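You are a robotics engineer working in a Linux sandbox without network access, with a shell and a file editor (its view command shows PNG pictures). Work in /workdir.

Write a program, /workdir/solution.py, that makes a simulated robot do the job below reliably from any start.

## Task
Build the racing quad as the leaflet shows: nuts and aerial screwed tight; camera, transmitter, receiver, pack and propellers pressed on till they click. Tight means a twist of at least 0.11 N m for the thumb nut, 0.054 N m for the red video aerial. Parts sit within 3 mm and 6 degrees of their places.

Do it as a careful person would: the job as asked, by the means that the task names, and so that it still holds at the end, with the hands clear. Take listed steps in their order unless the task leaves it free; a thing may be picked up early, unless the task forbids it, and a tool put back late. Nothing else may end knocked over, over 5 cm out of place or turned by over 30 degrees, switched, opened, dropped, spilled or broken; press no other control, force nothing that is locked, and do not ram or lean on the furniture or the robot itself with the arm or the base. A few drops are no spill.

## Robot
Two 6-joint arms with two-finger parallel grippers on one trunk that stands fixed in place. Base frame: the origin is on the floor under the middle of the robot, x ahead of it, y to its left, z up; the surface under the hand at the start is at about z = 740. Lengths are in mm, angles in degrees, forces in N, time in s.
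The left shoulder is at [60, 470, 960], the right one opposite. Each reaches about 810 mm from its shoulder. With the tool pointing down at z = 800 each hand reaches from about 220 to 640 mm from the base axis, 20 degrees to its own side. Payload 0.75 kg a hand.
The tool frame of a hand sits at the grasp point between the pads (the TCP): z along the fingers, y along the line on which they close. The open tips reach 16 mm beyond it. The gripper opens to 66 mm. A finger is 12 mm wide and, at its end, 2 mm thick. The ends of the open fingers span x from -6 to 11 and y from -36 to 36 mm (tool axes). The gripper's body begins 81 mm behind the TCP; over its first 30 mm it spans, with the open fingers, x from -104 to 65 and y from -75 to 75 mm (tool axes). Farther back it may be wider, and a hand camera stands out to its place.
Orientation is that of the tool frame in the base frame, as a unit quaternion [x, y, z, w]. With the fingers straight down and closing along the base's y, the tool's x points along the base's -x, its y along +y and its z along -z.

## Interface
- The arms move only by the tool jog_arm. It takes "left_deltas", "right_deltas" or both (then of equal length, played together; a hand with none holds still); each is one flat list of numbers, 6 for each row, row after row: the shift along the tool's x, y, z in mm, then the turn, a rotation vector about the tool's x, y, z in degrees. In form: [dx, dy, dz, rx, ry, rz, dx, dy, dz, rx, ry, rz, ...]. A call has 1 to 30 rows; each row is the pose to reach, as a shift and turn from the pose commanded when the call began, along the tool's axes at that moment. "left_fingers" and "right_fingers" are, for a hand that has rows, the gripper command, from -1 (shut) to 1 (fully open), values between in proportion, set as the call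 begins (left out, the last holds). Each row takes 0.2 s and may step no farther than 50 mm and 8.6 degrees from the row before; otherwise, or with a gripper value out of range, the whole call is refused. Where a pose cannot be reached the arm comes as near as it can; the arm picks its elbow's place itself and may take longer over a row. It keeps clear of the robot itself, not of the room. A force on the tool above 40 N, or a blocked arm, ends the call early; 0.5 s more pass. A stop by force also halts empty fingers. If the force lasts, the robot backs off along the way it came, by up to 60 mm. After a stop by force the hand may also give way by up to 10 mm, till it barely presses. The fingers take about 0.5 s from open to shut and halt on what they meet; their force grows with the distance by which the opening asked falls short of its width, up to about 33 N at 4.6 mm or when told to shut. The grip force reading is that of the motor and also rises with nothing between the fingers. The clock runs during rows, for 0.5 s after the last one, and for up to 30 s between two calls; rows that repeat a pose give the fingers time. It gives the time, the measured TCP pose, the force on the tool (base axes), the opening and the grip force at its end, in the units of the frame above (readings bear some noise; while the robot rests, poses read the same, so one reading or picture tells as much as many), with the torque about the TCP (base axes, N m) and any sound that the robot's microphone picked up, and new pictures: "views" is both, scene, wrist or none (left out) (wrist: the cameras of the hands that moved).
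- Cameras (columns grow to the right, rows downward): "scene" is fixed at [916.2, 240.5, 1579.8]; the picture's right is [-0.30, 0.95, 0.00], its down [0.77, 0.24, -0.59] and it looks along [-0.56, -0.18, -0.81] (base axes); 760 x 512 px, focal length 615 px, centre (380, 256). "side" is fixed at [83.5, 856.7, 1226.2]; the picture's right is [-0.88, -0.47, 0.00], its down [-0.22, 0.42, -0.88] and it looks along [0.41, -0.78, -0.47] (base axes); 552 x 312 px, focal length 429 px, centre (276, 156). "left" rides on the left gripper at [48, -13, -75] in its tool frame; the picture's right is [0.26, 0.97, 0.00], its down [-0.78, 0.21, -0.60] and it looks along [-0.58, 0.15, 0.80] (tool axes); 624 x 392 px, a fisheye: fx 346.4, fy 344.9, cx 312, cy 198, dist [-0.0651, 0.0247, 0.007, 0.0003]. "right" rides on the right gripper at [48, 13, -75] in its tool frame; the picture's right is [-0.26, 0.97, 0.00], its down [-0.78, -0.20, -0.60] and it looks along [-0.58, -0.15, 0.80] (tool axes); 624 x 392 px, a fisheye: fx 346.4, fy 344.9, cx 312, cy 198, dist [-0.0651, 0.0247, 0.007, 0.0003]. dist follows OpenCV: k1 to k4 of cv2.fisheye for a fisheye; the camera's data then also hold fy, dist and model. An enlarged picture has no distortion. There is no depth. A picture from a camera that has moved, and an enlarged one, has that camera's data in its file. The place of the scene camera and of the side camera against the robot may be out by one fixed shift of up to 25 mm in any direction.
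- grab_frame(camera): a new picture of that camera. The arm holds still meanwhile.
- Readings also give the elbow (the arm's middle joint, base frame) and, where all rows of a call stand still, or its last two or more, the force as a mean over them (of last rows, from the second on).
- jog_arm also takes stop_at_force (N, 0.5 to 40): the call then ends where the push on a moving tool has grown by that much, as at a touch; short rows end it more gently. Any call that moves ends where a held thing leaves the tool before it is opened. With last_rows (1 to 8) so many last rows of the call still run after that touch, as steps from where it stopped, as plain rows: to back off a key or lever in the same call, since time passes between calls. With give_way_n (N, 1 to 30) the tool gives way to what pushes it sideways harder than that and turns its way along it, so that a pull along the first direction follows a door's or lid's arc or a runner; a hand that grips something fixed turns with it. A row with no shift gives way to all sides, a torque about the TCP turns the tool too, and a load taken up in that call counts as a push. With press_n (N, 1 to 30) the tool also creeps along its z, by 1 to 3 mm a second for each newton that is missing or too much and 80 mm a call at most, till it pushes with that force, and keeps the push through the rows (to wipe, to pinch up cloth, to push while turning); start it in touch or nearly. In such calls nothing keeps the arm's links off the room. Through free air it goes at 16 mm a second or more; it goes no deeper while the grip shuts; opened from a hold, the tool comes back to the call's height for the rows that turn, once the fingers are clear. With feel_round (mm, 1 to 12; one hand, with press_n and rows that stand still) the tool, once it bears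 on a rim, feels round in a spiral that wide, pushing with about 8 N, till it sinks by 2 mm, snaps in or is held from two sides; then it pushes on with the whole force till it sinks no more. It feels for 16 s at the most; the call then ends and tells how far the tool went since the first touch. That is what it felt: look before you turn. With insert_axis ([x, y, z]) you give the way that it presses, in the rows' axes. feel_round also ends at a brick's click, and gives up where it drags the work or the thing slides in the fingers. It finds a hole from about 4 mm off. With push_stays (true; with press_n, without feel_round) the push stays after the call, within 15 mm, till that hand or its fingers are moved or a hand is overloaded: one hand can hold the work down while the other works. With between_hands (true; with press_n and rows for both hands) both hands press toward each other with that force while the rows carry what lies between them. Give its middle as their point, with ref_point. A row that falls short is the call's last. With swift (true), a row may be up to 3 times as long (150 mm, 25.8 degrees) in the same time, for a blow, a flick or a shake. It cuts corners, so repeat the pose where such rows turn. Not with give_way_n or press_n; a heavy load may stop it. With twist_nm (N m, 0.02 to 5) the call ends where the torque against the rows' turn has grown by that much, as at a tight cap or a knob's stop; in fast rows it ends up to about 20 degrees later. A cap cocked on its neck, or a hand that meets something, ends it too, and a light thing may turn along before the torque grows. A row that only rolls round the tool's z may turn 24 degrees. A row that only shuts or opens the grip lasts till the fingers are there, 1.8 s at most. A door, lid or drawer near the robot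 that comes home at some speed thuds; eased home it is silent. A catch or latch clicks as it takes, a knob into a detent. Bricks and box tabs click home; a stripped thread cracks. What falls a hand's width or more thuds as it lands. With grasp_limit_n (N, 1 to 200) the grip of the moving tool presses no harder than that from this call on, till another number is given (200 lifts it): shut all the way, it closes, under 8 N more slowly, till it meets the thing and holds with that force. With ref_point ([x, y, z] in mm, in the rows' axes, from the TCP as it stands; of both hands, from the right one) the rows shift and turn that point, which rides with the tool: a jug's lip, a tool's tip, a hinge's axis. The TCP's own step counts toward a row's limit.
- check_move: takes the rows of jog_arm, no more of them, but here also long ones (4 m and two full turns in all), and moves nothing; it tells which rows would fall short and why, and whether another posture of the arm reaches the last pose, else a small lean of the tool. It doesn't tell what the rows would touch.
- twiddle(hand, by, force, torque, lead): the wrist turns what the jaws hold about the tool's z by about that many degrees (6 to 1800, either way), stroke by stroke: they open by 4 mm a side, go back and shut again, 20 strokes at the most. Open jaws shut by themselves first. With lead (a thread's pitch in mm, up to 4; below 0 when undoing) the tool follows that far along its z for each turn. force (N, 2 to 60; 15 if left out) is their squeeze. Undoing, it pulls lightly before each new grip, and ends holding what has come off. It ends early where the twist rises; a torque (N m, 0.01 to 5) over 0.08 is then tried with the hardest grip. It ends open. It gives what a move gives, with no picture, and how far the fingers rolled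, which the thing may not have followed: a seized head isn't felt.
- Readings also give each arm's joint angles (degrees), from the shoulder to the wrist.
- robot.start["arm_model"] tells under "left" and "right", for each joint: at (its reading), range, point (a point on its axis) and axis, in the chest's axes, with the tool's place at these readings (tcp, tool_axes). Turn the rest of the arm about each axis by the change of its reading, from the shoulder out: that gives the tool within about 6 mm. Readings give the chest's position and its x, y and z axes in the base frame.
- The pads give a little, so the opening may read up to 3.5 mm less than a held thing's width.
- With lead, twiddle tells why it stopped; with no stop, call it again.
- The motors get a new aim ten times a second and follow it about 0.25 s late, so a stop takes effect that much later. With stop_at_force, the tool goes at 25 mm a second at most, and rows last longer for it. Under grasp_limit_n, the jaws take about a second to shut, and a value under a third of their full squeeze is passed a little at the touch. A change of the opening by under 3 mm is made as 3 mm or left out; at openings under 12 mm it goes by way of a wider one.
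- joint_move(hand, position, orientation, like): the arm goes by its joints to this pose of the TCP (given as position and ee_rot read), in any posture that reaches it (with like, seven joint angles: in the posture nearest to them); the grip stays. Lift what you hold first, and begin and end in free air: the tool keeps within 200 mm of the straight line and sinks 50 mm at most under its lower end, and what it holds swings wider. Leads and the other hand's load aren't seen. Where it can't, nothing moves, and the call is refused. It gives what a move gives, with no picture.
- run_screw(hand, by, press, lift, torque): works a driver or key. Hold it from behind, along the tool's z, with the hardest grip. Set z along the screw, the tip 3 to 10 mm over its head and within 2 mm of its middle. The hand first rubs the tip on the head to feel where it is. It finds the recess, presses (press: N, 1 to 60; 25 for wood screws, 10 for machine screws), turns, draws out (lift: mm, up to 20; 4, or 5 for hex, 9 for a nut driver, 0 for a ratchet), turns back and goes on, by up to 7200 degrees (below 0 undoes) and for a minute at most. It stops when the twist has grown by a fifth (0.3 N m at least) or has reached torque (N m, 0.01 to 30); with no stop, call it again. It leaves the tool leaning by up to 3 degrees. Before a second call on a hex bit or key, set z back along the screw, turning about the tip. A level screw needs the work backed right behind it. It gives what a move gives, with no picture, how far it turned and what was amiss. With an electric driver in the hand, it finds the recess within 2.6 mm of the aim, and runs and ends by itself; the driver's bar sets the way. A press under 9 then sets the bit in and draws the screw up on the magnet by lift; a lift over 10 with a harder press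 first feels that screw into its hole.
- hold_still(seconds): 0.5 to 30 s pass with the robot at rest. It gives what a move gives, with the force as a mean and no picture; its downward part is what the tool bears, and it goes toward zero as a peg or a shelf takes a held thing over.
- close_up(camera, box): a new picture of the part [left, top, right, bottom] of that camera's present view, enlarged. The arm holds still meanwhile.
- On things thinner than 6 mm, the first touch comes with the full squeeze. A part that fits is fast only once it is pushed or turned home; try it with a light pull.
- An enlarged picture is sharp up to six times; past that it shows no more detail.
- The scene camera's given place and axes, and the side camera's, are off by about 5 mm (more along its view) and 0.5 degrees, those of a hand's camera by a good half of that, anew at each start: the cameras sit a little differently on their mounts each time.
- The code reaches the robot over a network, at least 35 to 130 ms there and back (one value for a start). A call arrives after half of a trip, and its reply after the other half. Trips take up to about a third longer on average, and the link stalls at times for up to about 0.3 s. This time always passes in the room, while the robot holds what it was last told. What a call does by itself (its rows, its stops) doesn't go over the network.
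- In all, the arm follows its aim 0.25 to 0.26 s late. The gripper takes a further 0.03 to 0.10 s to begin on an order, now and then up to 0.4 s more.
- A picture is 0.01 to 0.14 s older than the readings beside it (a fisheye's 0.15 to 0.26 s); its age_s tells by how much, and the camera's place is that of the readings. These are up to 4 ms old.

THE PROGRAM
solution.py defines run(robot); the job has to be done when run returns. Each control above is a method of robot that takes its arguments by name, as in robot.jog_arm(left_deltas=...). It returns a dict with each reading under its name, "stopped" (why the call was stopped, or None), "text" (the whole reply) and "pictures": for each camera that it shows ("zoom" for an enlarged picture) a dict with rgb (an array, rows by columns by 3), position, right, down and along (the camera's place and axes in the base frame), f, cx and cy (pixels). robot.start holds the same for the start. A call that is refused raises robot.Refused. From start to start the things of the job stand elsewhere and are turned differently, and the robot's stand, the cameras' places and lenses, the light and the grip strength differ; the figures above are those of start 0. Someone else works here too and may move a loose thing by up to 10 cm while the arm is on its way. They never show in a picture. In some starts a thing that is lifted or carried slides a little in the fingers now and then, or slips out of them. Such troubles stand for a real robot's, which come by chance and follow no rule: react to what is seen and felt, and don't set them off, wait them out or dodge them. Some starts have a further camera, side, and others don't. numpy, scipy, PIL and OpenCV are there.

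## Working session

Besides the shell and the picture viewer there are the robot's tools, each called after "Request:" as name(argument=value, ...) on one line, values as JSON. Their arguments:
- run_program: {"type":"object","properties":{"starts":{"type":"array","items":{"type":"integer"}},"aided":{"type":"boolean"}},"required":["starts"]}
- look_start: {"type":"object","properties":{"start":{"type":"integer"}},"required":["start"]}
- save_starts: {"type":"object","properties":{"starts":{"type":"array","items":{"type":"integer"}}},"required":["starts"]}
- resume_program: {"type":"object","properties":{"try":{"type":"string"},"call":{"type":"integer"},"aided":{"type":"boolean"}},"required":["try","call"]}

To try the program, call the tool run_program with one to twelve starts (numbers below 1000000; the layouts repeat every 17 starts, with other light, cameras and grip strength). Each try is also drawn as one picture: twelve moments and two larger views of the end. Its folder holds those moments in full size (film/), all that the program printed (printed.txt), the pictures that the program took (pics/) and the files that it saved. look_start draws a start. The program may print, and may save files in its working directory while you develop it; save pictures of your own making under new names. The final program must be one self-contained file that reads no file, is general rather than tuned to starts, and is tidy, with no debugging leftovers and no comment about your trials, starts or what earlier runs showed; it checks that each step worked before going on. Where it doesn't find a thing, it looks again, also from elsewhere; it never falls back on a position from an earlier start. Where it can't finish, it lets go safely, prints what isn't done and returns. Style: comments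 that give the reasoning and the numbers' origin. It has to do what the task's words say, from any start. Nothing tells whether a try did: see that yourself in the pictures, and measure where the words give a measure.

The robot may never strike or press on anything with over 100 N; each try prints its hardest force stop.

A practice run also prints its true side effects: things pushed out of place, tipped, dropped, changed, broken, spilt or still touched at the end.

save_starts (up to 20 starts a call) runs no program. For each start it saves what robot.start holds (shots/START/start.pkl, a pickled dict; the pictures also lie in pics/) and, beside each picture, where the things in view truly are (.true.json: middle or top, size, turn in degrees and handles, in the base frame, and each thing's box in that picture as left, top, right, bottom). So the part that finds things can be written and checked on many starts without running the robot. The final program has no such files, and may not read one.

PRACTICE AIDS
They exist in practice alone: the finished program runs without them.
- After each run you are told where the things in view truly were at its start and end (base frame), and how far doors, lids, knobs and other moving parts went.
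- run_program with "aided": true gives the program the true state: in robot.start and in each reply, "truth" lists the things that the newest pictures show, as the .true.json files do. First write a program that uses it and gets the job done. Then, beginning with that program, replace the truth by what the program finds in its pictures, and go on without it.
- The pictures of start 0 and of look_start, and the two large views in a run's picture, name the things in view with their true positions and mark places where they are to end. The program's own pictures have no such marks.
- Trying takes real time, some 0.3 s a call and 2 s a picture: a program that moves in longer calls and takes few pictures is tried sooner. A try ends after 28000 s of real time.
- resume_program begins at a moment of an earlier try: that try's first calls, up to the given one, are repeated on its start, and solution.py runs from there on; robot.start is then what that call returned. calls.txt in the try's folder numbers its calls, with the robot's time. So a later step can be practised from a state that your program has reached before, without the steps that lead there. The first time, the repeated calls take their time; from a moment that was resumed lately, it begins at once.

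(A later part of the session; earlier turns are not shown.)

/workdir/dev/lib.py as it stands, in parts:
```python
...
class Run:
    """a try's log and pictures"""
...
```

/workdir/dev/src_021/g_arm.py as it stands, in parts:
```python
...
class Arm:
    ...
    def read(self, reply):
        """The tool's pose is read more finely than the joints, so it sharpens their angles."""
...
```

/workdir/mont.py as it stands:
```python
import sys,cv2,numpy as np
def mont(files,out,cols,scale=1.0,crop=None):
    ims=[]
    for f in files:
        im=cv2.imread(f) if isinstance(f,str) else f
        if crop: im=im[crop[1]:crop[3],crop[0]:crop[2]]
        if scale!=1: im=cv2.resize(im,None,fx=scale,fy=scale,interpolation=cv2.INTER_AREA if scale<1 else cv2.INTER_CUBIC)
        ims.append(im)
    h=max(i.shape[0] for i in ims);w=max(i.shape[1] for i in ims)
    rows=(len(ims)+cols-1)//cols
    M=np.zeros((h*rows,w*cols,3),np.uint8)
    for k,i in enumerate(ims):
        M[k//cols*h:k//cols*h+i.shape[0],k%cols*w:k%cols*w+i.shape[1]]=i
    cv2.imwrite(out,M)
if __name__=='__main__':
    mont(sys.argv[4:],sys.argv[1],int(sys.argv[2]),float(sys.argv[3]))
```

```bash
cd /workdir && cat exp/e21.py dev/logwrap.py dev/tn.py dev/tt.py dev/tz.py dev/lib.py build.py
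```

```text
WHERE={0:(384.0,242.7),1:(351.1,27.0),2:(359.6,258.3),3:(320.3,149.2),4:(359.1,214.2),5:(304.6,179.5),6:(352.2,3.4),7:(285.3,42.9),8:(382.9,229.6),9:(336.8,105.0),10:(417.2,265.7),11:(285.2,43.9),12:(334.2,111.3),13:(378.0,176.6),14:(346.0,67.8),15:(283.9,50.1),16:(380.4,246.8)}
def layout(robot):
    p=robot.start['left_position'];z={7:1053.8,11:1045.7}
    return min(WHERE,key=lambda k:norm(np.subtract(p[:2],WHERE[k]))+(abs(p[2]-z[k])/4 if k in z else 0))
TODO={13:[6,15,'test',8,14],12:[6,8,15,'test',13],9:[6,8,14,15,'test'],16:[6,15,'test',8,14],15:[8,12,11,9],5:[8,11,9,10],7:[8,9,12,10],2:[8,14,11,9],3:list(range(9)),6:[4,5,6,7,8,13,14,9],1:[0,1,2,3,16,17,4,5]}
CAP[0]=790
def latch_test(b,seat):
    thing=seat.part
    if not thing: return
    centre=apply(seat.host.T,seat.at[:3,3])+63*Z
    arm,tool,_=b.stroke(thing,centre,45);pad=apply(inv(tool),centre)
    def look(w): note(what='lt',step=w,snaps=arm.snaps,pops=arm.pops);arm.zoom(centre-50*Z,110)
    b.travel(arm,arm.above(tool,pad),30);b.snap(arm,centre-40*Z,90,seat.host);arm.settle(tool,pad,.7,3);look('open')
    arm.fingers(0);look('shut')
    arm.rise(5);look('up5');arm.rise(-5);look('down')
    b.press(arm,pad);look('pressed')
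    arm.rise(5);look('up5');arm.rise(-5);look('down')
    b.press(arm,pad);look('pressed')
    arm.rise(5,Y);look('side');arm.rise(-5,Y);look('back')
    b.press(arm,pad);look('pressed')
    arm.let_go(30);arm.rise(35);look('end')
def run(robot):
    lay=layout(robot);print('layout',lay)
    b=Builder(robot);TAG[0]='begin'
    if not b.begin(): return print('no begin')
    seats=b.seats();checkpoint((b,seats),'begin');TAG[0]='clear'
    b.to_do=seats
    if 0 in TODO[lay]: b.clear_site()
    for i in TODO[lay]:
        if i=='test':
            TAG[0]='test';latch_test(b,seats[15]);continue
        s=seats[i]
        if s.host is None: continue
        TAG[0]=s.name
        try: ok=b.fill(s)
        except Exception:
            print(_tb.format_exc());ok=False;b.free_hands()
        print(s.name[:9],'OK' if ok else 'FAILED',s.done,robot.n);checkpoint((b,seats),s.name)
    b.leave()
import pickle as _pickle, time as _time, traceback as _tb
LOG=[];_R=[None]
def _f(v):
    return np.round(v,2).tolist() if isinstance(v,(np.ndarray,float,np.floating)) else v
def note(**k):
    LOG.append(dict(k='note',call=_R[0].n,tag=TAG[0],**k))
CAP=[1e9]
class _Cap(BaseException): pass
class _Robot:
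    def __init__(s,r): s._r=r;s.start=r.start;s.Refused=r.Refused;s.n=0
    def __getattr__(s,name):
        f=getattr(s._r,name)
        def g(**kw):
            if s.n>=CAP[0]: raise _Cap()
            s.n+=1;r=f(**kw)
            e={k:v for k,v in r.items() if k!='pictures' and 'chest' not in k}
            LOG.append(dict(k='call',n=s.n,name=name,kw=kw,r=e))
            if r.get('stopped'): print(f'[{s.n}] STOPPED',r['stopped'][:90])
            for l in r['text'].split('\n'):
                if not l.startswith(('left','right','chest','time','stops so')) and name!='close_up' and not r.get('stopped'): print(f'[{s.n}]',l.replace('heard: ','')[:100],end=' ')
            return r
        return g
_zoom,_send=Arm.zoom,Arm.send
def _z(s,*a,**k):
    p=_zoom(s,*a,**k);p.n=s.robot.n;LOG.append(dict(k='pic',n=p.n,side=s.side,q=s.q,width=s.width,pic=p,tag=TAG[0],mount=s.mount));_old.append(LOG[-1])
    while len(_old)>24: _freeze(_old.pop(0))
    return p
def _freeze(l):
    p=l.pop('pic');l.update(camera=p.camera,f=p.f,cx=p.middle[0],cy=p.middle[1],grey=p.grey,blockers=[b[1] for b in p.blockers])
    if hasattr(p,'host'): l['host']=(p.host.T,p.host.edges,p.host.quality)
def _s(s,aims,**k):
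    q0=s.q;r=_send(s,aims,**k);LOG.append(dict(k='send',n=s.robot.n,side=s.side,q0=q0,q=s.q,aim=np.array(aims[-1]),way=s.way.copy(),tool=s.tool,force=s.force,width=s.width,tag=TAG[0],t=s.reply['time_s'],by=_tb.extract_stack(limit=2)[0].name));return r
Arm.zoom,Arm.send=_z,_s
TAG=[''];_old=[]
import fcntl as _fc,ctypes as _ct,os as _os,random as _rd
_trim=_ct.CDLL(None).malloc_trim;_trim(0);_fa=find_all
def find_all(*a):
    try: f=open(f'/tmp/lock{_rd.randrange(3)}','a')
    except OSError: return _fa(*a)
    with f:
        _fc.flock(f,_fc.LOCK_EX);r=_fa(*a);_trim(0);return r
_G={k:v for k,v in globals().items() if isinstance(v,Kind)};_G.update({k+'.shape':v.shape for k,v in _G.items()})
class _P(_pickle.Pickler):
    def persistent_id(s,o):
        if o is _R[0]: return 'robot'
        return next((k for k,v in _G.items() if v is o),None) if isinstance(o,(Kind,Shape)) else None
    def reducer_override(s,o):
        if isinstance(o,type) and globals().get(o.__name__) is o and o.__name__ in _MINE: return eval,(f'__import__("builtins")._CLS["{o.__name__}"]',)
        return NotImplemented
class _U(_pickle.Unpickler):
    def persistent_load(s,k): return _R[0] if k=='robot' else _G[k]
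_MINE={k:v for k,v in globals().items() if isinstance(v,type) and v.__module__==Arm.__module__}
import builtins as _b,gzip as _gz;_b._CLS=_MINE
def checkpoint(state,name):
    with _gz.open(f'ckpt_{_R[0].n}.pkl','wb',1) as f: _P(f).dump(state)
    _trim(0);B=state[0].bench;note(what='state',name=name,things=[(t.kind.name,t.T,bool(t.seat)) for t in [B.base]+B.things])
    _pickle.dump([l for l in LOG if 'pic' not in l],open('log.pkl','wb'))
def restore(path):
    _R[0].n=int(path.split('_')[-1][:-4]);return _U(_gz.open(path)).load()
np.set_printoptions(precision=2,suppress=True,linewidth=200)
def logged(run):
    def r(robot):
        _R[0]=_Robot(robot)
        try: run(_R[0])
        except _Cap: print('cap')
        except Exception: print(_tb.format_exc())
        finally:
            for l in _old: _freeze(l)
            _pickle.dump(LOG,open('log.pkl','wb'));print('cpu',round(_time.process_time()),'MB',__import__('resource').getrusage(0).ru_maxrss//1000)
    return r
"""screwing log with truth: RUN lo hi [phase c/r]"""
exec(open('/workdir/dev/lib.py').read())
R=Run(sys.argv[1]);lo,hi=int(sys.argv[2]),int(sys.argv[3]);ph=sys.argv[4] if len(sys.argv)>4 else 'cr'
C={c['n']:c['r'] for c in R.calls};S={s['n']:s for s in R.sends}
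for n in R.notes:
    if not lo<=n['call']<=hi: continue
    if n['what']=='stroke': print(n['call'],'stroke',n['side'],round(n['lean']),n['degrees'])
    if n['what'] in('check','sight','engage'): print(n['call'],n['what'],round(n.get('q',0),2),n.get('misses',n.get('off')).round(1).ravel())
    if n['what']=='turn' and ('c' if n['step']==15 else 'r') in ph:
        t=C[n['call']].get('truth',[]);p=S[n['call']]['tool'][:3,3];top=next(x for x in t if x['name'].startswith('top'))
        nut=min((x for x in t if x['name'].startswith('thumb')),key=lambda x:norm(x['centre']-p))
        print(n['call'],f"L{n['left']:.0f} tw{n['twist']:.2f} w{n['width']:.1f} F",*n['force'].round().astype(int),'off',*n['off'].round(1),'S'*bool(n['slipped']),'nut',int(nut['centre'][2]),round(nut['yaw']),nut['tilt'],'top',*map(int,top['centre']),round(top['yaw']),top['tilt'])
"""truth of named things at each picture: RUN lo hi prefix,prefix"""
exec(open('/workdir/dev/lib.py').read())
R=Run(sys.argv[1]);lo,hi=int(sys.argv[2]),int(sys.argv[3]);nm=tuple(sys.argv[4].split(','));last=None
for c in R.calls:
    r=c['r']
    if lo<=c['n']<=hi:
        t=[(x['name'][:5],*np.array(x['centre']).round().astype(int).tolist(),round(x['yaw']),x['tilt']) for x in r.get('truth',[]) if x['name'].startswith(nm)]
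        if t and t!=last or r.get('heard'): print(c['n'],r.get('heard') or '',*(t if t!=last else []))
        if t: last=t
exec(open('/workdir/dev/lib.py').read())
R=Run(sys.argv[1]);lo,hi=int(sys.argv[2]),int(sys.argv[3]);nm=sys.argv[4] if len(sys.argv)>4 else 'top'
C={c['n']:c['r'] for c in R.calls};p0=None
for s in R.sends:
    if lo<=s['n']<=hi:
        t=next(x for x in C[s['n']]['truth'] if x['name'].startswith(nm));p=chain(s['q'])[0];p=apply(p,PAD*Z);a=apply(chain(s['aim'])[0],PAD*Z)
        if p0 is None: p0=p
        print(s['n'],s['by'][:5],'p',*(p-p0).round(1),'aim',*(a-p0).round(1),'q-aim',*(s['q']-s['aim']).round(1),'F',*s['force'].round().astype(int),nm,*map(int,t['centre']),round(t['yaw']),t['tilt'],C[s['n']].get('heard') or '')
import os,sys,glob,pickle,json,time
os.environ['OMP_NUM_THREADS']='1';os.environ['OPENBLAS_NUM_THREADS']='1'
sys.path.insert(0,'/workdir');sys.path.insert(0,'/workdir/dev')
for _f in sorted(glob.glob('/workdir/src/*.py')): exec(compile(open(_f).read(),_f,'exec'))
np.set_printoptions(precision=2,suppress=True,linewidth=200)
from mont import mont
def draw(pic,items,others=(),im=None,crop=None,size=None):
    """items: [(shape,T)] -> BGR picture with outline points (green found, red not)"""
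    im=pic.rgb[:,:,::-1].copy() if im is None else im;allp=[]
    for sh,T in items:
        l=outline(sh,T,pic,others,900)
        if len(l['index'])<6: continue
        w=max(.35,.9/np.median(l['scale']));o,m=edges_near(pic,l,2.5*w);s=(np.minimum(1.5*m,1)*np.exp(-.5*(o/w)**2)).max(1)
        for p,k in zip(l['pixels'],s): cv2.circle(im,(int(p[0]*16),int(p[1]*16)),7,(0,255,0) if k>.4 else (255,0,255),-1,cv2.LINE_AA,4)
        allp.append(l['pixels'])
    if crop and allp:
        P=np.concatenate(allp);c=(P.min(0)+P.max(0))/2;h=min(311,(P.max(0)-P.min(0)).max()/2+15);c=np.clip(c,h,623-h)
        im=im[int(c[1]-h):int(c[1]+h),int(c[0]-h):int(c[0]+h)]
    if size: im=cv2.resize(im,(size,size),interpolation=cv2.INTER_AREA if im.shape[0]>size else cv2.INTER_CUBIC)
    return im
def err(A,B): return np.r_[np.degrees(log_rot(A[:3,:3]@B[:3,:3].T)),A[:3,3]-B[:3,3]]
class Run:
    """a try's log and pictures"""
    def __init__(s,name):
        s.dir=sorted(glob.glob(f'/workdir/runs/{name}*'),key=len)[0];s.L=pickle.load(open(s.dir+'/log.pkl','rb'));s.pics=[l for l in s.L if l['k']=='pic'];s.notes=[l for l in s.L if l['k']=='note']
        ns=[l['n'] for l in s.L if l['k']=='call' and l['name']=='close_up'];s.files=dict(zip(ns,sorted(glob.glob(s.dir+'/pics/*_zoom.png'),key=lambda f:int(f.split('/')[-1].split('_')[0]))[-len(ns):]));s.sends=[l for l in s.L if l['k']=='send'];s.calls=[l for l in s.L if l['k']=='call']
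    def pic(s,l):
        if isinstance(l,int): l=next(p for p in s.pics if p['n']==l)
        p=Picture(dict(l,rgb=cv2.imread(s.files[l['n']])[:,:,::-1].copy()),l['camera'].copy(),l['grey']);p.q,p.width,p.side,p.n,p.tag=l['q'],l['width'],l['side'],l['n'],l['tag']
        if l['blockers']: p.blockers=[(FINGERS[s],T,1.0) for s,T in zip((-1,1),l['blockers'])]
        return p
"""build.py [experiment file]: solution.py = src/*.py (+ the experiment, with logging)"""
import glob,sys
s=''.join(open(f).read() for f in sorted(glob.glob('/workdir/src/*.py')))
if len(sys.argv)>1: s+='\n'+open('/workdir/dev/logwrap.py').read()+'\n'+open(sys.argv[1]).read()+'\n'+'run=logged(run)\n'
else: s=s.rstrip()+'\n'
open('/workdir/solution.py','w').write(s);compile(s,'solution.py','exec')
```

```bash
cd /workdir && cat src/l_look.py; ls runs | tail -30; ls runs/022_start12
```

```text
# ============================================================================
# Getting about and looking: the survey, close looks, and the search for what
# is not where it was.
# ============================================================================
DOWN = np.diag([-1.0, 1, -1])           # the fingers down, the camera on the side away from the robot
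# For each picture of an arm's survey: its aim from the mat's middle (y to the arm's own side),
# its distance, and how far it looks aside from the shoulder's line and off the vertical.
SURVEY = [(-150, 380, 290, -10, 22), (-30, 320, 300, 50, 32), (100, 380, 300, 10, 25), (100, 190, 310, 20, 28),
          (-30, 230, 290, -50, 30), (-150, 190, 290, 25, 22), (-150, 0, 300, -15, 25), (-30, 90, 300, 35, 32),
          (90, 10, 320, 0, 30)]


def mat_in_scene(data):
    """Roughly the middle of the mat: where a rectangle of its size is bluer than the wood around."""
    picture = Picture(data, pose(np.array([data[k] for k in ("right", "down", "along")]).T, data["position"]))
    places = np.dstack(np.meshgrid(np.arange(160, 820, 4.0), np.arange(-680, 680, 4.0), [MAT], indexing="ij"))
    pixels = picture.project(places)[0]
    red, green, blue = np.moveaxis(lookup(picture.rgb.astype(np.float32), pixels), -1, 0)
    seen = (picture.inside(pixels) & (green > 70)).astype(np.float32)
    tint = np.clip((blue - red) / (green + 20), -0.4, 0.1) * seen
    inner, outer = (np.array([cv2.boxFilter(layer, -1, tuple(int(n) for n in (MAT_HALF[::-1] + rim) / 2), normalize=False)
                              for layer in (tint, seen)]) for rim in (0, 36))
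    contrast = inner[0] / (inner[1] + 50) - (outer - inner)[0] / ((outer - inner)[1] + 50)
    contrast[(np.abs(places[..., :2] - (480, 0)) > (110, 200)).any(-1)] = -np.inf
    return places.reshape(-1, 3)[contrast.argmax(), :2]


def widened(covariance, lever):
    """The covariance of a pose anew for a point so far away."""
    return carry(lever) @ covariance @ carry(lever).T


class Lookout:
    """Both arms and the bench: it moves the hands about and keeps track of the parts."""

    def __init__(self, robot):
        self.arms = [Arm(robot, "left"), Arm(robot, "right")]
        self.bench = Bench(mat_in_scene(robot.start["pictures"]["scene"]))
        self.parked = set()

    # ---------------------------------------------------------------- travel
    def park(self, arm):
        """Up and back beside its own shoulder, where the other arm never comes."""
        if arm not in self.parked:
            self._go(arm, arm.joints(pose(DOWN, (300, 430 * arm.sign, 1040))), 0)
            self.parked.add(arm)

    def travel(self, arm, goal, opening=None):
        if leeway(goal) < -1:
            return False
        for other in self.arms:
            if other is not arm:
                self.park(other)
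        self.parked.discard(arm)
        return self._go(arm, goal, 3, opening)

    def _go(self, arm, goal, rest, opening=None):
        """Go on after a stop, unless it was for a part that slipped out."""
        for _ in range(3):
            if self._cross(arm, goal, rest, opening):
                return True
            if not arm.reply["stopped"] or arm.held and not arm.holding:
                break
        return False

    def _cross(self, arm, goal, rest, opening):
        """By the joints, and as low as is safe: straight up at both ends, then the shoulder raised if need be."""
        relief = self.bench.relief(arm.held)
        load = apply(arm.in_hand, arm.held.shape.edge_points[:150]) if arm.held else None
        width = max(arm.width, opening or 0)

        def lift(q):
            ways = [arm.joints(shift(0, 0, height) @ arm.tool_at(q)) for height in (15, 30, 45, 60)]
            ways = np.array([q] + [way for way in ways if leeway(way) > 0])
            clear = relief.passes(arm.calibration.tool(ways), width, load)
            return list(ways[:clear.argmax() + 1 if clear.any() else None])

        up, down = lift(arm.q), lift(goal)[::-1]
        for raised in (0, 2, 4, 6, 9, 12, 16, 20):
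            across = np.linspace(up[-1], down[0], 30) - raised * np.eye(6)[1]
            if relief.passes(arm.calibration.tool(across), width, load).all():
                break
        options = {} if opening is None else {arm.side + "_fingers": 2 * opening / OPEN - 1}
        return arm.follow(up[1:] + [across[0], across[-1]] + down, 26 if arm.held else 38, rest, **options)

    def viewpoint(self, arm, target, distance, wish=None, earlier=()):
        """Joint angles for a picture of the target: along the wish, or else unlike the earlier pictures."""
        ray = unit((-0.42, 0.13 * arm.sign, 0.9))       # it passes well clear of the open fingers
        turn, dip, roll = (a.ravel() for a in np.meshgrid(
            np.arange(0, 360, 15), (20, 26, 32, 39, 47, 55), np.arange(-135, 181, 45)))
        R = spin(2, turn) @ spin(1, -dip) @ spin(2, roll) @ DOWN @ align(ray, Z)
        tools = pose(R, target - R @ (arm.mount[:3, 3] + distance * ray))
        q = arm.calibration.joints(tools, 0)
        cost = np.abs(q - arm.q).max(1) / 90 + (np.maximum(15 - leeway(q), 0) / 10) ** 2
        if wish is None:
            # Straight down, the lamps glare in the parts' tops.
            cost += ((dip - 30) / 16) ** 2
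            for picture in earlier:
                apart = np.degrees(np.arccos(np.clip(R @ ray @ unit(target - picture.camera[:3, 3]), -1, 1)))
                cost += (np.maximum(45 - apart, 0) / 14) ** 2
        else:
            cost += 150 * (1 - R @ ray @ wish) + np.abs(roll) / 90
        order = np.argsort(np.where(leeway(q) > 5, cost, np.inf))[:min(200, (leeway(q) > 5).sum())]
        order = order[self.bench.relief().passes(tools[order], OPEN)] if len(order) else order
        return arm.joints(tools[order[0]]) if len(order) else None

    # ------------------------------------------------------------ calibration
    def measure_fingers(self, arm):
        """The camera sits a little off its given place; the fingers in its picture tell by how much.

        By touch, the fingers are 2.8 mm farther along the line of sight than their outline suggests.
        """
        arm.fingers(22)
        arm.send([arm.aim] * 3)
        picture = arm.zoom(apply(arm.tool, (0, 0, 5)), 55)
        picture.camera, picture.blockers = EYE, []
        pair = Shape([s for side in (-1, 1) for s in finger(side, arm.width).solids[:2]], 1)
        only = pair.edge_points[:, 2] > -20
        found = fit(pair, inv(arm.mount), [picture], belief(0.4, 2.5), 5, most=1000, only=only)
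        if found.edges > 0.4:
            arm.calibration.mount = inv(found.T @ shift(-2, 0.5 * arm.sign, 1.9))
        return found.edges > 0.4

    def survey(self, arm):
        """Pictures of this arm's half of the bench."""
        pictures = []
        for x, y, distance, aside, dip in SURVEY:
            target = np.r_[self.bench.middle + (x, y * arm.sign), MAT]
            wish = rot(Z, heading(target - arm.shoulder) + aside * arm.sign) @ rot(Y, -dip) @ -Z
            q = self.viewpoint(arm, target, distance, wish)
            if q is not None and self.travel(arm, q, OPEN):
                pictures.append(arm.zoom())
        return pictures

    def calibrate(self, arm, pictures):
        """Learn the arm's errors from the grid in its first pictures, and give these their true cameras."""
        calibration = arm.calibration
        for round_ in range(3):
            fixes = []
            for picture in pictures:
                picture.camera = calibration.tool(picture.q) @ arm.mount
                grid = Grid(picture)
                prior = np.linalg.inv(calibration.doubt(picture.q)) / (4 if round_ == 1 else 1)
                found = grid.usable and (grid.track(picture.camera, prior) if round_ else grid.search(picture.camera))
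                if found:
                    fixes.append((picture.q, found[0], np.linalg.inv(found[1] + belief(30, 100))))
                    picture.camera = found[0]
            if len(fixes) < 4:
                return False
            calibration.fixes = fixes
            calibration.learn(3) if round_ else calibration.begin()
        return True

    def begin(self):
        """Calibrate both arms, tie them together by the base plate, and find the parts."""
        pictures, bench = [], self.bench
        for arm in self.arms:
            mine = []
            for attempt in range(3):
                for x in (-20, 70):
                    q = self.viewpoint(arm, np.r_[bench.middle + (x, 150 * arm.sign), MAT], 260)
                    if attempt or q is None or self.travel(arm, q) and self.measure_fingers(arm):
                        break
                mine += self.survey(arm)
                wide = 70 + 60 * attempt
                found = self.calibrate(arm, mine) and find_all(
                    [BASE], mine, bench.middle - (wide + 60, wide), bench.middle + (wide + 60, wide), bench.on_mat, [])
                if found:
                    break
            else:
                return False
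            base = found[0][1].T
            if bench.base.T is None:
                self.bench = bench = Bench(base[:2, 3], base)
            # The grid leaves each arm's world in doubt by whole squares.
            step = np.r_[PITCH * np.round((bench.base.T - base)[:2, 3] / PITCH), 0]
            arm.calibration.shoulder = arm.calibration.shoulder + step
            for picture in mine:
                picture.camera = shift(step) @ picture.camera
            pictures += mine
        self.recognise(pictures, *bench.box)
        if len(bench.loose()) < len(KIT):
            pictures = self.sweep() + pictures[::2]
            self.recognise(pictures, *bench.box)
        bench.note_clutter(pictures)
        return True

    # ---------------------------------------------------------------- looking
    def snap(self, arm, target=None, radius=70.0, host=None, free=True):
        """A picture whose camera is placed by the grid, and then by the edges of a thing whose pose is known.

        'Free' pictures, taken with the hand touching nothing, also better the calibration.
        """
        picture = arm.zoom(target, radius)
        doubt = arm.calibration.doubt(arm.q) * (2 if free else 9)
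        grid = Grid(picture, self.bench.on_mat)
        found = grid.usable and grid.track(picture.camera, np.linalg.inv(doubt))
        if found:
            picture.camera, information = found
            doubt = np.linalg.inv(information + np.linalg.inv(doubt))
            if free:
                arm.calibration.fixes.append((arm.q, picture.camera, np.linalg.inv(information + belief(30, 100))))
                arm.calibration.learn(1)
        if host:
            held = [(arm.held.shape, picture.camera @ inv(arm.mount) @ arm.in_hand)] if arm.held else []
            others = nearby(host.shape, host.T, self.bench.others(host, arm.held)) + held
            doubt = widened(doubt, host.centre - picture.camera[:3, 3]) + np.linalg.inv(belief(0.3, 0.4))
            picture.host = fit(host.shape, host.T, [picture], np.linalg.inv(doubt), 2.5, others, 900)
            if picture.host.edges > 0.35:
                picture.camera = host.T @ inv(picture.host.T) @ picture.camera
        arm.truly(picture.camera)
        return picture

    def nearest(self, point):
        """The arm for a look at a point: the nearer one, or the one that is out if it is nearly as near."""
        def effort(arm):
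            return max(norm(point - arm.shoulder), 660) - 30 * (arm not in self.parked)

        return min((arm for arm in self.arms if not arm.held), key=effort)

    def look(self, target, radius, count, distance, earlier=(), arm=None, host=None):
        """So many pictures of a place, from different sides."""
        arm, pictures = arm or self.nearest(target), []
        for _ in range(count):
            for farther in (0, 40, 90):
                q = self.viewpoint(arm, target, distance + farther, earlier=[*earlier, *pictures])
                if q is not None:
                    break
            if q is not None and self.travel(arm, q, OPEN):
                pictures.append(self.snap(arm, target, radius, host))
        return pictures

    def recognise(self, pictures, low, high):
        """Check the loose parts that these pictures show within a box, and find those that are missing."""
        bench = self.bench
        for thing in bench.loose():
            points = apply(thing.T, thing.shape.face_points[:30])
            if (low < thing.centre[:2]).all() and (thing.centre[:2] < high).all() \
                    and sum(picture.shows(points).mean() for picture in pictures) > 1.5 \
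                    and not best_fit(thing.kind, [thing.T], pictures, bench.others(thing)):
                bench.lose(thing)
        missing = [thing for thing in bench.things if thing.T is None]
        for kind, found in find_all([thing.kind for thing in missing], pictures, low, high, bench.on_mat, bench.others()):
            thing = min((thing for thing in missing if thing.kind is kind and thing.T is None),
                        key=lambda thing: norm((thing.last - found.T)[:3, 3]))
            thing.T = bench.rested(kind, found.T, 3.5)
            bench.explain(thing)

    def inspect(self, thing, arm=None):
        """Measure a loose part from near by.  False if it is not there."""
        kind, pictures = thing.kind, []
        radius = max(thing.shape.radius + 20, 55)
        for count in (3 if kind.aliases[3:] else 2, 2):
            pictures += self.look(thing.centre, radius, count, max(165, 2.4 * radius), pictures, arm)
            others = self.bench.others(thing)
            found = pictures and best_fit(kind, [thing.T], pictures, others, True)
            if not found:
                found = pictures and find_all([kind], pictures, thing.centre[:2] - 70, thing.centre[:2] + 70,
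                                              self.bench.on_mat, others)
                found = found and found[0][1]
            if found and found.quality > 0.5:
                break
        if not found:
            self.bench.lose(thing)
            return False
        found = fit(thing.shape, found.T, pictures, belief(3, 1.5), 1.5, nearby(thing.shape, found.T, others), 900)
        thing.T = self.bench.rested(kind, found.T, 1.2)
        return True

    def search(self, thing):
        """Look for a part round its last place, on top of other things too, and then all over the bench."""
        bench, kind = self.bench, thing.kind
        low, high = bench.box
        last = apply(thing.last, thing.shape.centre)
        if last[2] > 0:
            pictures = []
            for dx, dy in ((0, 0), (-55, -55), (-55, 55), (55, 55), (55, -55)):
                target = np.r_[np.clip(last[:2] + (dx, dy), low + 50, high - 60), MAT]
                pictures += self.look(target, 200, 1, 250, pictures[-2:])
            self.recognise(pictures, np.maximum(last[:2] - 150, low), np.minimum(last[:2] + 150, high))
            if thing.T is None:
                pictures += self.look(np.r_[last[:2], MAT + 25], 110, 3, 190)
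                found = find_fallen(kind, thing.last, pictures, bench.on_mat, bench.others())
                note(what='fallen', q=found and found.quality, T=found and found.T)
                thing.T = found and found.T
        if thing.T is None:
            self.recognise(self.sweep(), low, high)
        return thing.T is not None

    def sweep(self):
        """Pictures of the whole bench, nearer than those of the survey."""
        pictures = []
        for arm in sorted(self.arms, key=lambda arm: arm in self.parked):
            for x, y in itertools.product((-150, -20, 100), (390, 280, 170, 50)):
                target = np.r_[self.bench.middle + (x, (440 - y if x == -20 else y) * arm.sign), MAT]
                pictures += self.look(target, 200, 1, 250, pictures[-2:], arm)
        return pictures


020_start13
020_start15
020_start2
020_start3
020_start5
020_start6
020_start7
020_start9
021_start1
021_start12
021_start13
021_start15
021_start16
021_start2
021_start3
021_start5
021_start6
021_start7
021_start9
022_start1
022_start12
022_start13
022_start15
022_start16
022_start2
022_start3
022_start5
022_start6
022_start7
022_start9
calls.txt
ckpt_100.pkl
ckpt_153.pkl
ckpt_304.pkl
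ckpt_46.pkl
ckpt_541.pkl
film
film.png
log.pkl
pics
printed.txt
solution.py
```

```bash
cd /workdir && cat > dev/t_x.py <<'EOF'
exec(open('/workdir/dev/lib.py').read())
R=Run('022_start12')
c=R.calls[200]
for t in c['r']['truth']:
    if t['name'].startswith(('video','base','red','trans')): print(t)
print([t['name'] for t in c['r']['truth']])
print(c['r']['text'])
EOF
python3 dev/t_x.py; cat runs/022_start12/printed.txt | head -30; cat runs/022_start13/printed.txt | head
```

```text
{'name': 'video transmitter', 'centre': [552.0, -50.0, 772.0], 'size': [24.0, 22.0, 27.0], 'yaw': -90.0, 'tilt': 0, 'foot_top_z': [758.0, 785.0]}
{'name': 'red video aerial', 'centre': [557.0, -49.0, 825.0], 'size': [18.0, 18.0, 74.0], 'yaw': -151.0, 'tilt': 2, 'foot_top_z': [787.0, 862.0]}
['motor arm', 'motor arm', 'motor arm', 'motor arm', 'speed controller', 'flight controller', 'top plate', 'nose camera', 'video transmitter', 'thumb nut', 'thumb nut', 'thumb nut', 'thumb nut', 'satellite receiver', 'yellow race pack', 'red video aerial']
time_s: 463.5
left_position: [299.1, 414.8, 1041.6]
left_ee_rot: [-0.003, 0.999, -0.037, -0.003]
left_ft_force: [-0.1, -0.3, 0.5]
left_torque: [0.01, 0.0, -0.01]
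left_grip_width: 65.9
left_grip_force: 0.1
left_joint angles: [9.7, -21.7, 0.0, 115.5, 4.2, 86.0, 9.7]
left_elbow: [5.0, 479.2, 1261.1]
right_position: [555.3, -47.7, 861.7]
right_ee_rot: [-0.345, 0.904, 0.079, 0.239]
right_ft_force: [0.6, -0.5, 0.5]
right_torque: [-0.06, 0.06, -0.02]
right_grip_width: 16.6
right_grip_force: 25.7
right_joint angles: [40.7, 48.4, 0.0, 56.8, -0.9, 45.6, -0.7]
right_elbow: [259.9, -298.0, 1115.0]
right joints allow a turn about the tool's z of: [170.0, -170.0]
chest position: [0.1, -0.0, 959.9]
chest axes: [[1.0, 0.0, 0.0], [0.0, 1.0, 0.0], [0.0, 0.0, 1.0]]
layout 12
[97] snap transmitt OK True 100
top plate OK True 153
[210] pop aerial OK True 304
receiver FAILED False 541
cpu 164 MB 404
layout 13
[166] snap transmitt OK True 169
[233] pop [234] snap [237] pop [238] snap [290] pop [291] snap [294] pop aerial OK True 316
top plate OK True 519
[560] snap pack OK True 563
cpu 139 MB 455
```

```bash
cd /workdir && cat > dev/t_x.py <<'EOF'
exec(open('/workdir/dev/lib.py').read())
R=Run(sys.argv[1]);lo,hi=int(sys.argv[2]),int(sys.argv[3])
S={s['n']:s for s in R.sends};last=None
for c in R.calls:
    r=c['r']
    if not lo<=c['n']<=hi or c['n'] not in S: continue
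    s=S[c['n']];T={x['name']:x for x in r.get('truth',[])}
    v=T.get('video transmitter');a=T.get('red video aerial')
    f=lambda x: x and f"{x['centre'][0]:.0f},{x['centre'][1]:.0f},{x['centre'][2]:.0f} y{x['yaw']:.0f} t{x['tilt']} {x['foot_top_z'][0]:.0f}/{x['foot_top_z'][1]:.0f}"
    key=(f(v),round(s['width']),s['by'])
    if key!=last or r.get('heard') or s['by']=='press': print(c['n'],s['by'][:5],f"w{s['width']:.0f}",'F',*s['force'].round().astype(int),'V',f(v),'A',f(a),r.get('heard') or '')
    last=key
EOF
python3 dev/t_x.py 022_start12 90 102; echo; python3 dev/t_x.py 022_start12 200 222; echo;  python3 dev/t_x.py 022_start12 285 345
```

```text
90 settl w4 F 0 1 1 V 552,-49,782 y-89 t0 769/796 A 560,-320,786 y-90 t0 749/823 
91 follo w4 F 2 2 -1 V 553,-52,813 y-91 t3 799/828 A 560,-320,786 y-90 t0 749/823 
92 settl w4 F 1 0 1 V 553,-50,783 y-90 t1 769/796 A 560,-320,786 y-90 t0 749/823 
94 creep w4 F -1 -1 4 V 553,-50,773 y-90 t1 759/786 A 560,-320,786 y-90 t0 749/823 
96 press w4 F -2 -3 13 V 553,-49,772 y-90 t2 759/786 A 560,-320,786 y-90 t0 749/823 
97 press w4 F -1 -2 17 V 553,-50,772 y-90 t1 758/785 A 560,-320,786 y-90 t0 749/823 snap
98 press w4 F -4 -3 4 V 553,-50,772 y-90 t2 758/785 A 560,-320,786 y-90 t0 749/823 
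99 finge w16 F 1 0 1 V 552,-50,772 y-90 t0 758/785 A 560,-320,786 y-90 t0 749/823 
100 follo w16 F 0 0 -2 V 552,-50,772 y-90 t0 758/785 A 560,-320,786 y-90 t0 749/823 
102 follo w66 F -3 0 0 V 552,-50,772 y-90 t0 758/785 A 560,-320,786 y-90 t0 749/823 

200 follo w17 F 2 1 -2 V 552,-50,772 y-90 t0 758/785 A 558,-52,853 y-153 t3 816/891 
201 settl w17 F 1 0 0 V 552,-50,772 y-90 t0 758/785 A 557,-49,825 y-151 t2 787/862 
203 creep w17 F -1 -1 2 V 552,-50,772 y-90 t1 758/786 A 557,-50,816 y-151 t2 779/853 
205 finge w28 F 0 0 1 V 552,-50,772 y-90 t1 758/785 A 556,-50,816 y-151 t1 779/853 
206 follo w28 F 0 0 -2 V 552,-50,772 y-90 t1 758/785 A 556,-50,816 y-151 t1 779/853 
209 settl w28 F 1 0 1 V 552,-50,772 y-90 t1 758/785 A 556,-50,816 y-151 t1 779/853 
210 finge w17 F -2 -1 1 V 551,-51,772 y-90 t0 758/785 A 555,-51,816 y-151 t0 779/853 pop
211 swing w17 F -3 -4 0 V 551,-50,773 y-92 t0 759/787 A 555,-50,817 y90 t0 780/854 
212 finge w27 F -1 -1 0 V 551,-51,773 y-92 t0 759/786 A 555,-51,817 y90 t0 780/854 
213 swing w27 F -5 -2 -1 V 551,-51,773 y-92 t0 759/786 A 555,-51,817 y90 t0 780/854 
214 finge w17 F -4 -2 0 V 551,-51,773 y-91 t0 759/786 A 555,-51,817 y90 t0 780/854 
215 swing w17 F 2 4 6 V 552,-50,773 y-91 t1 759/786 A 556,-50,817 y-30 t1 779/854 
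216 finge w27 F -1 -1 1 V 552,-51,773 y-89 t0 759/786 A 556,-51,817 y-28 t0 780/854 
217 swing w27 F -4 -3 0 V 552,-51,773 y-89 t0 759/786 A 556,-51,817 y-28 t0 780/854 
218 finge w17 F -3 -2 0 V 551,-50,773 y-90 t0 759/787 A 555,-50,817 y-28 t0 780/854 
219 swing w17 F -4 -6 0 V 551,-50,775 y-92 t0 761/788 A 556,-51,818 y-148 t0 781/855 
220 finge w27 F -1 -2 1 V 551,-50,773 y-91 t0 759/786 A 555,-51,817 y-147 t0 780/854 
221 swing w27 F -6 -3 0 V 551,-50,773 y-91 t0 759/786 A 555,-51,817 y-147 t0 780/854 
222 finge w17 F -1 -1 1 V 552,-50,773 y-91 t0 759/786 A 556,-50,817 y-146 t0 780/854 

285 swing w27 F -5 -2 1 V 552,-53,773 y-94 t0 759/786 A 556,-54,815 y-155 t0 778/852 
286 finge w17 F -3 -2 0 V 552,-53,773 y-94 t1 760/787 A 555,-54,815 y-155 t1 778/852 
287 swing w17 F 6 3 -2 V 552,-53,773 y-95 t1 759/787 A 555,-53,815 y-156 t1 778/852 
288 finge w27 F 5 3 -1 V 552,-53,773 y-94 t0 759/786 A 556,-54,815 y-155 t0 778/852 
290 follo w27 F 1 0 -2 V 552,-53,773 y-94 t0 759/786 A 556,-54,815 y-155 t0 778/852 
292 follo w22 F 0 0 0 V 552,-53,773 y-94 t0 759/786 A 556,-54,815 y-155 t0 778/852 
294 finge w0 F -3 -3 0 V 552,-53,773 y-94 t0 759/786 A 556,-54,815 y-155 t0 778/852 
295 settl w0 F 1 1 1 V 552,-53,773 y-94 t0 759/786 A 556,-54,815 y-155 t0 778/852 
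296 creep w0 F 0 0 1 V 552,-53,773 y-94 t0 759/786 A 556,-54,815 y-155 t0 778/852 
297 press w0 F 3 3 12 V 552,-53,773 y-94 t1 759/786 A 556,-53,814 y-155 t1 777/851 
298 press w0 F -1 -1 16 V 552,-53,772 y-94 t0 759/786 A 555,-53,814 y-155 t1 777/851 
299 press w0 F 1 1 22 V 552,-54,771 y-93 t0 758/785 A 556,-54,813 y-154 t0 776/850 
300 press w0 F 1 1 26 V 552,-54,771 y-93 t0 758/785 A 556,-54,813 y-154 t0 776/850 
301 press w0 F 3 1 31 V 552,-54,771 y-93 t0 758/785 A 556,-54,813 y-154 t0 776/850 
302 press w0 F 1 1 34 V 552,-54,771 y-93 t0 758/785 A 556,-54,813 y-154 t0 776/850 
303 press w0 F -1 -2 4 V 552,-54,771 y-93 t0 758/785 A 556,-54,813 y-154 t0 776/850 
304 follo w0 F 0 0 -2 V 552,-54,771 y-93 t0 758/785 A 556,-54,813 y-154 t0 776/850 
306 follo w30 F -2 -1 0 V 552,-54,771 y-93 t0 758/785 A 556,-54,813 y-154 t0 776/850 
308 settl w30 F 1 0 1 V 552,-54,771 y-93 t0 758/785 A 556,-54,813 y-154 t0 776/850 
310 finge w17 F -3 -3 1 V 551,-53,772 y-93 t1 758/786 A 554,-53,814 y-154 t1 776/851 
312 follo w17 F 1 0 -2 V 551,-53,777 y-93 t1 764/791 A 554,-53,819 y-154 t1 782/856 
314 follo w17 F 4 2 6 V 551,-53,773 y-92 t1 759/786 A 555,-54,814 y-153 t1 777/852 
316 press w17 F -1 -1 9 V 551,-54,773 y-93 t1 759/786 A 555,-54,814 y-154 t1 777/851 
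317 press w16 F 3 2 15 V 551,-54,771 y-93 t0 758/785 A 555,-54,813 y-154 t0 776/850 
318 press w16 F 3 2 18 V 551,-54,771 y-93 t0 758/785 A 555,-54,813 y-154 t0 776/850 
319 press w17 F 1 0 21 V 551,-54,771 y-93 t0 758/785 A 555,-54,813 y-154 t1 776/850 
320 press w17 F 3 1 24 V 551,-54,771 y-93 t1 758/785 A 555,-54,813 y-154 t1 776/850 
321 press w16 F 7 5 28 V 551,-54,771 y-93 t0 758/785 A 555,-54,813 y-154 t0 776/850 
322 press w16 F 5 3 29 V 551,-54,771 y-93 t1 758/785 A 555,-55,813 y-154 t1 776/850 
323 press w16 F 0 -1 -1 V 551,-54,773 y-93 t1 759/787 A 555,-54,815 y-154 t1 778/852 
325 follo w16 F 3 2 -1 V 550,-51,782 y-92 t1 768/796 A 554,-52,824 y-153 t1 786/861 
327 follo w16 F 1 0 4 V 551,-50,779 y-93 t1 765/792 A 554,-51,820 y-154 t1 783/857 
329 press w16 F -1 -1 10 V 551,-50,778 y-93 t1 765/792 A 555,-51,820 y-154 t1 783/857 
330 press w16 F 3 1 17 V 551,-50,778 y-93 t2 764/792 A 555,-51,820 y-154 t2 783/857 
331 press w16 F 2 1 23 V 551,-50,778 y-93 t2 764/792 A 555,-52,820 y-154 t2 782/857 
332 press w16 F 1 -1 27 V 551,-50,778 y-93 t3 764/792 A 555,-52,820 y-154 t3 782/857 
333 press w12 F 2 -4 21 V 553,-52,775 y-88 t22 758/792 A 556,-68,814 y-151 t22 775/853 
334 press w12 F 2 -4 25 V 553,-52,775 y-88 t22 758/792 A 557,-67,813 y-151 t22 775/852 
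335 press w12 F 1 -4 26 V 552,-52,775 y-88 t22 757/792 A 556,-67,813 y-151 t22 774/852 
336 press w12 F 0 -1 -1 V 550,-42,780 y-86 t21 763/797 A 553,-57,819 y-150 t21 780/858 
338 follo w12 F -3 -3 -1 V 548,-32,790 y-85 t22 772/808 A 551,-48,829 y-149 t22 790/868 
340 follo w12 F 6 5 -1 V 549,-37,788 y-85 t22 771/806 A 551,-52,827 y-149 t22 788/866 
342 press w12 F 6 4 -1 V 549,-42,782 y-86 t22 764/799 A 552,-57,821 y-150 t22 782/860 
343 press w12 F 5 3 5 V 549,-43,781 y-86 t23 763/798 A 551,-59,819 y-150 t23 780/858 
344 press w12 F -3 -3 4 V 549,-44,780 y-87 t23 763/798 A 551,-60,819 y-151 t23 780/858 
345 press w12 F -1 -3 11 V 549,-44,780 y-87 t23 763/798 A 551,-61,819 y-151 t23 780/858 
```

```bash
cd /workdir && python3 dev/t_x.py 022_start13 160 168; echo; python3 dev/t_x.py 022_start13 226 242; echo;  python3 dev/t_x.py 022_start13 284 316
```

```text
160 follo w4 F 2 2 -1 V 552,-50,814 y-92 t2 800/828 A 560,-320,786 y-90 t0 749/823 
161 settl w4 F 1 1 1 V 552,-50,783 y-90 t0 770/797 A 560,-320,786 y-90 t0 749/823 
163 creep w4 F -1 -2 5 V 553,-50,773 y-90 t0 759/786 A 560,-320,786 y-90 t0 749/823 
165 press w4 F 1 1 12 V 553,-49,773 y-90 t0 759/786 A 560,-320,786 y-90 t0 749/823 
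166 press w4 F 2 1 16 V 553,-50,772 y-90 t0 759/786 A 560,-320,786 y-90 t0 749/823 snap
167 press w4 F -3 -3 7 V 553,-50,772 y-90 t1 758/785 A 560,-320,786 y-90 t0 749/823 
168 finge w16 F 2 2 0 V 553,-50,772 y-90 t0 758/785 A 560,-320,786 y-90 t0 749/823 

226 finge w27 F 1 1 0 V 552,-52,772 y-91 t0 758/785 A 556,-52,816 y-68 t0 779/853 
227 swing w27 F -5 -4 0 V 552,-52,772 y-91 t0 758/785 A 556,-52,816 y-68 t0 779/853 
228 finge w17 F -2 -1 1 V 552,-52,772 y-91 t0 758/785 A 557,-52,816 y-68 t0 779/853 
229 swing w17 F -4 -5 1 V 552,-51,772 y-91 t1 758/786 A 556,-51,816 y-178 t1 779/853 
230 finge w27 F 2 2 0 V 552,-51,772 y-91 t0 758/785 A 556,-52,816 y-179 t0 779/853 
231 swing w27 F -5 -3 1 V 552,-51,772 y-91 t0 758/785 A 556,-52,816 y-179 t0 779/853 
232 finge w17 F -2 -1 1 V 552,-51,772 y-91 t0 758/785 A 556,-52,816 y-179 t0 779/853 
233 swing w17 F -3 -5 0 V 552,-53,772 y-93 t1 758/785 A 556,-52,816 y70 t1 778/853 pop
234 finge w27 F 3 3 0 V 552,-53,772 y-92 t0 758/785 A 556,-53,815 y70 t0 778/852 snap
235 swing w27 F -5 -4 0 V 552,-53,772 y-92 t0 758/785 A 556,-53,815 y71 t0 778/852 
236 finge w17 F -4 -2 0 V 552,-53,772 y-92 t1 758/785 A 556,-53,815 y71 t1 778/853 
237 swing w17 F 1 2 5 V 552,-52,772 y-92 t1 758/785 A 556,-52,815 y-40 t1 778/852 pop
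238 finge w27 F 0 1 0 V 552,-52,772 y-92 t0 758/785 A 556,-52,815 y-40 t0 778/852 snap
239 swing w27 F -5 -3 -1 V 552,-52,772 y-92 t0 758/785 A 556,-52,815 y-40 t0 778/852 
240 finge w17 F -4 -3 1 V 552,-52,772 y-92 t1 758/785 A 557,-52,815 y-40 t1 778/852 
241 swing w17 F -4 -5 0 V 552,-52,772 y-92 t1 758/786 A 557,-51,815 y-150 t1 778/853 
242 finge w27 F 0 1 0 V 552,-52,772 y-92 t0 758/785 A 556,-52,815 y-150 t0 778/852 

284 swing w17 F 4 3 -1 V 552,-52,772 y-93 t0 758/785 A 556,-52,813 y73 t0 776/851 
286 swing w17 F -1 -4 -1 V 552,-53,772 y-93 t0 759/786 A 556,-53,814 y44 t0 777/851 
287 finge w27 F -1 -2 0 V 552,-53,772 y-93 t0 758/785 A 556,-53,813 y45 t0 776/850 
288 swing w27 F -4 -2 0 V 552,-53,772 y-93 t0 758/785 A 556,-53,813 y45 t0 776/850 
289 finge w17 F -2 -1 0 V 552,-53,772 y-93 t0 758/785 A 556,-53,813 y45 t0 776/850 
290 swing w17 F 2 2 -1 V 552,-53,772 y-94 t1 758/786 A 556,-52,813 y36 t1 776/851 pop
291 finge w27 F 3 2 -1 V 552,-53,772 y-94 t0 758/785 A 556,-53,813 y37 t0 776/850 snap
292 swing w27 F -3 -3 1 V 552,-53,772 y-94 t0 758/785 A 556,-53,813 y37 t0 776/850 
293 finge w17 F -1 -1 2 V 552,-53,772 y-94 t0 758/785 A 556,-53,813 y37 t0 776/850 
294 swing w17 F 6 3 -2 V 552,-53,772 y-94 t1 758/785 A 555,-53,814 y36 t1 776/851 pop
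295 finge w27 F 4 3 -1 V 552,-53,772 y-94 t0 758/785 A 556,-54,813 y37 t0 776/850 
296 swing w27 F -4 -3 1 V 552,-53,772 y-94 t0 758/785 A 556,-54,813 y37 t0 776/850 
297 finge w17 F -1 0 1 V 552,-53,772 y-94 t0 758/785 A 556,-53,813 y37 t0 776/850 
298 swing w17 F 5 4 -2 V 552,-53,772 y-95 t1 758/785 A 556,-53,813 y36 t1 776/851 
299 finge w27 F 4 3 -1 V 552,-53,772 y-94 t0 758/785 A 556,-53,813 y36 t0 776/850 
301 follo w27 F 1 1 -2 V 552,-53,772 y-94 t0 758/785 A 556,-53,813 y36 t0 776/850 
303 follo w22 F 2 2 0 V 552,-53,772 y-94 t0 758/785 A 556,-53,813 y36 t0 776/850 
305 finge w0 F -2 -1 -1 V 552,-53,772 y-94 t0 758/785 A 556,-53,813 y36 t0 776/850 
306 settl w0 F 1 0 1 V 552,-53,772 y-94 t0 758/785 A 556,-53,813 y36 t0 776/850 
307 follo w0 F 0 0 -1 V 552,-53,772 y-94 t0 758/785 A 556,-53,813 y36 t0 776/850 
308 settl w0 F 0 0 0 V 552,-53,772 y-94 t0 758/785 A 556,-53,813 y36 t0 776/850 
309 creep w0 F 1 1 2 V 552,-53,772 y-94 t1 758/785 A 556,-53,813 y36 t1 776/850 
310 press w0 F 1 0 11 V 552,-53,771 y-94 t0 758/785 A 556,-53,813 y37 t0 776/850 
311 press w0 F -2 -2 16 V 552,-53,771 y-94 t0 758/785 A 556,-53,813 y37 t0 776/850 
312 press w0 F 0 -1 21 V 552,-53,771 y-94 t0 758/785 A 556,-53,813 y37 t0 776/850 
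313 press w0 F -1 -1 25 V 552,-53,771 y-94 t0 758/785 A 556,-53,813 y37 t0 776/850 
314 press w0 F 3 2 33 V 552,-53,771 y-94 t1 758/785 A 557,-53,813 y37 t1 776/850 
315 press w0 F -1 -2 6 V 552,-53,771 y-94 t1 758/785 A 557,-53,813 y37 t1 776/850 
316 follo w0 F 1 1 -2 V 552,-53,771 y-94 t1 758/785 A 557,-53,813 y37 t1 776/850 
```

```bash
cd /workdir && cat runs/022_start{2,5,7,15}/printed.txt; python3 dev/tn.py 022_start2 0 900 | cut -c1-110 | awk 'NR<6 || NR%3==0' | head -60
```

```text
layout 2
top plate OK True 100
[140] snap pack OK True 143
thumb nut OK False 211
thumb nut OK True 406
cpu 91 MB 328
layout 5
top plate OK True 125
thumb nut OK True 314
thumb nut OK True 436
thumb nut OK True 573
cpu 148 MB 375
layout 7
top plate OK True 126
thumb nut OK True 237
thumb nut OK True 400
thumb nut OK True 497
cpu 129 MB 373
layout 15
top plate OK True 120
thumb nut OK True 290
thumb nut OK True 468
thumb nut OK True 651
cpu 80 MB 335
88 engage 0 [ 0.4 -0.5  8.5  0.5 -0.7  8.3  0.4 -0.7  8.2  0.5 -0.4  8.7  0.4 -0.4  8.6]
100 check 0.83 [ 0.6 -0.7  0.5  0.6 -0.7  0.6  0.6 -0.7  0.6  0.6 -0.7  0.4  0.6 -0.7  0.4]
104 sight 0.84 [-0.  -0.   0.  -0.1 -0.1  0.2]
138 engage 0 [ 0.5 -0.1  6.9  0.5 -0.1  6.8  0.4 -0.1  6.9  0.5 -0.   6.9  0.4 -0.   7. ]
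147 sight 0.75 [ 0.   0.  -0.  -0.2  0.2 -0.2]
177 engage 0 [-0.3  0.3  2.6]
187 check 0.85 [-0.5  0.5  4.1]
195 check 0.85 [-0.4  0.5  4.1]
203 check 0.85 [-0.5  0.5  4.1]
211 check 0.85 [-0.4  0.5  4.1]
261 engage 0 [0.2 0.6 3.5]
282 L1970 tw-0.01 w13.1 F 1 -1 1 off -0.7 -0.4 -2.3  nut 799 -162 0 top 429 -1 793 -89 0
294 L1700 tw0.01 w12.2 F 0 -1 0 off -1.2 0.1 -0.1  nut 799 -52 0 top 429 -1 793 -89 0
306 L1430 tw0.01 w12.4 F 0 -1 0 off 0.0 -0.2 2.2  nut 798 38 0 top 429 0 793 -89 0
320 L1160 tw0.00 w12.2 F 0 0 1 off -1.8 1.0 -0.2  nut 798 129 0 top 429 -1 793 -90 0
332 L890 tw0.03 w12.4 F -1 -1 1 off 0.3 -0.5 1.3  nut 797 -141 0 top 430 -1 793 -89 0
346 L620 tw0.04 w12.2 F 1 0 0 off -0.8 -0.4 -1.3  nut 797 -52 0 top 430 -1 793 -89 0
358 L350 tw0.02 w12.4 F -1 -1 0 off 0.2 -0.4 1.9  nut 796 38 0 top 429 -1 793 -89 0
372 L80 tw-0.02 w12.4 F 1 -1 0 off 0.4 -0.7 -0.0  nut 796 129 0 top 429 -1 793 -89 0
382 L50 tw0.03 w12.8 F -2 -2 4 off 0.6 -0.1 2.7  nut 798 100 1 top 430 -1 794 -89 1
385 L5 tw0.02 w12.8 F -2 -1 0 off 0.2 -0.9 1.6  nut 796 55 1 top 430 -1 794 -89 1
391 L-30 tw0.07 w12.1 F -2 0 1 off 0.9 -0.0 0.7  nut 796 27 0 top 429 -1 793 -89 0
394 L-75 tw0.17 w12.2 F -1 -1 0 off -0.0 1.1 0.6  nut 796 -11 1 top 430 -2 793 -91 1
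403 L-110 tw0.22 w12.2 F -3 -2 1 off -2.1 2.7 0.2 S nut 795 -15 0 top 430 -1 793 -92 0
```

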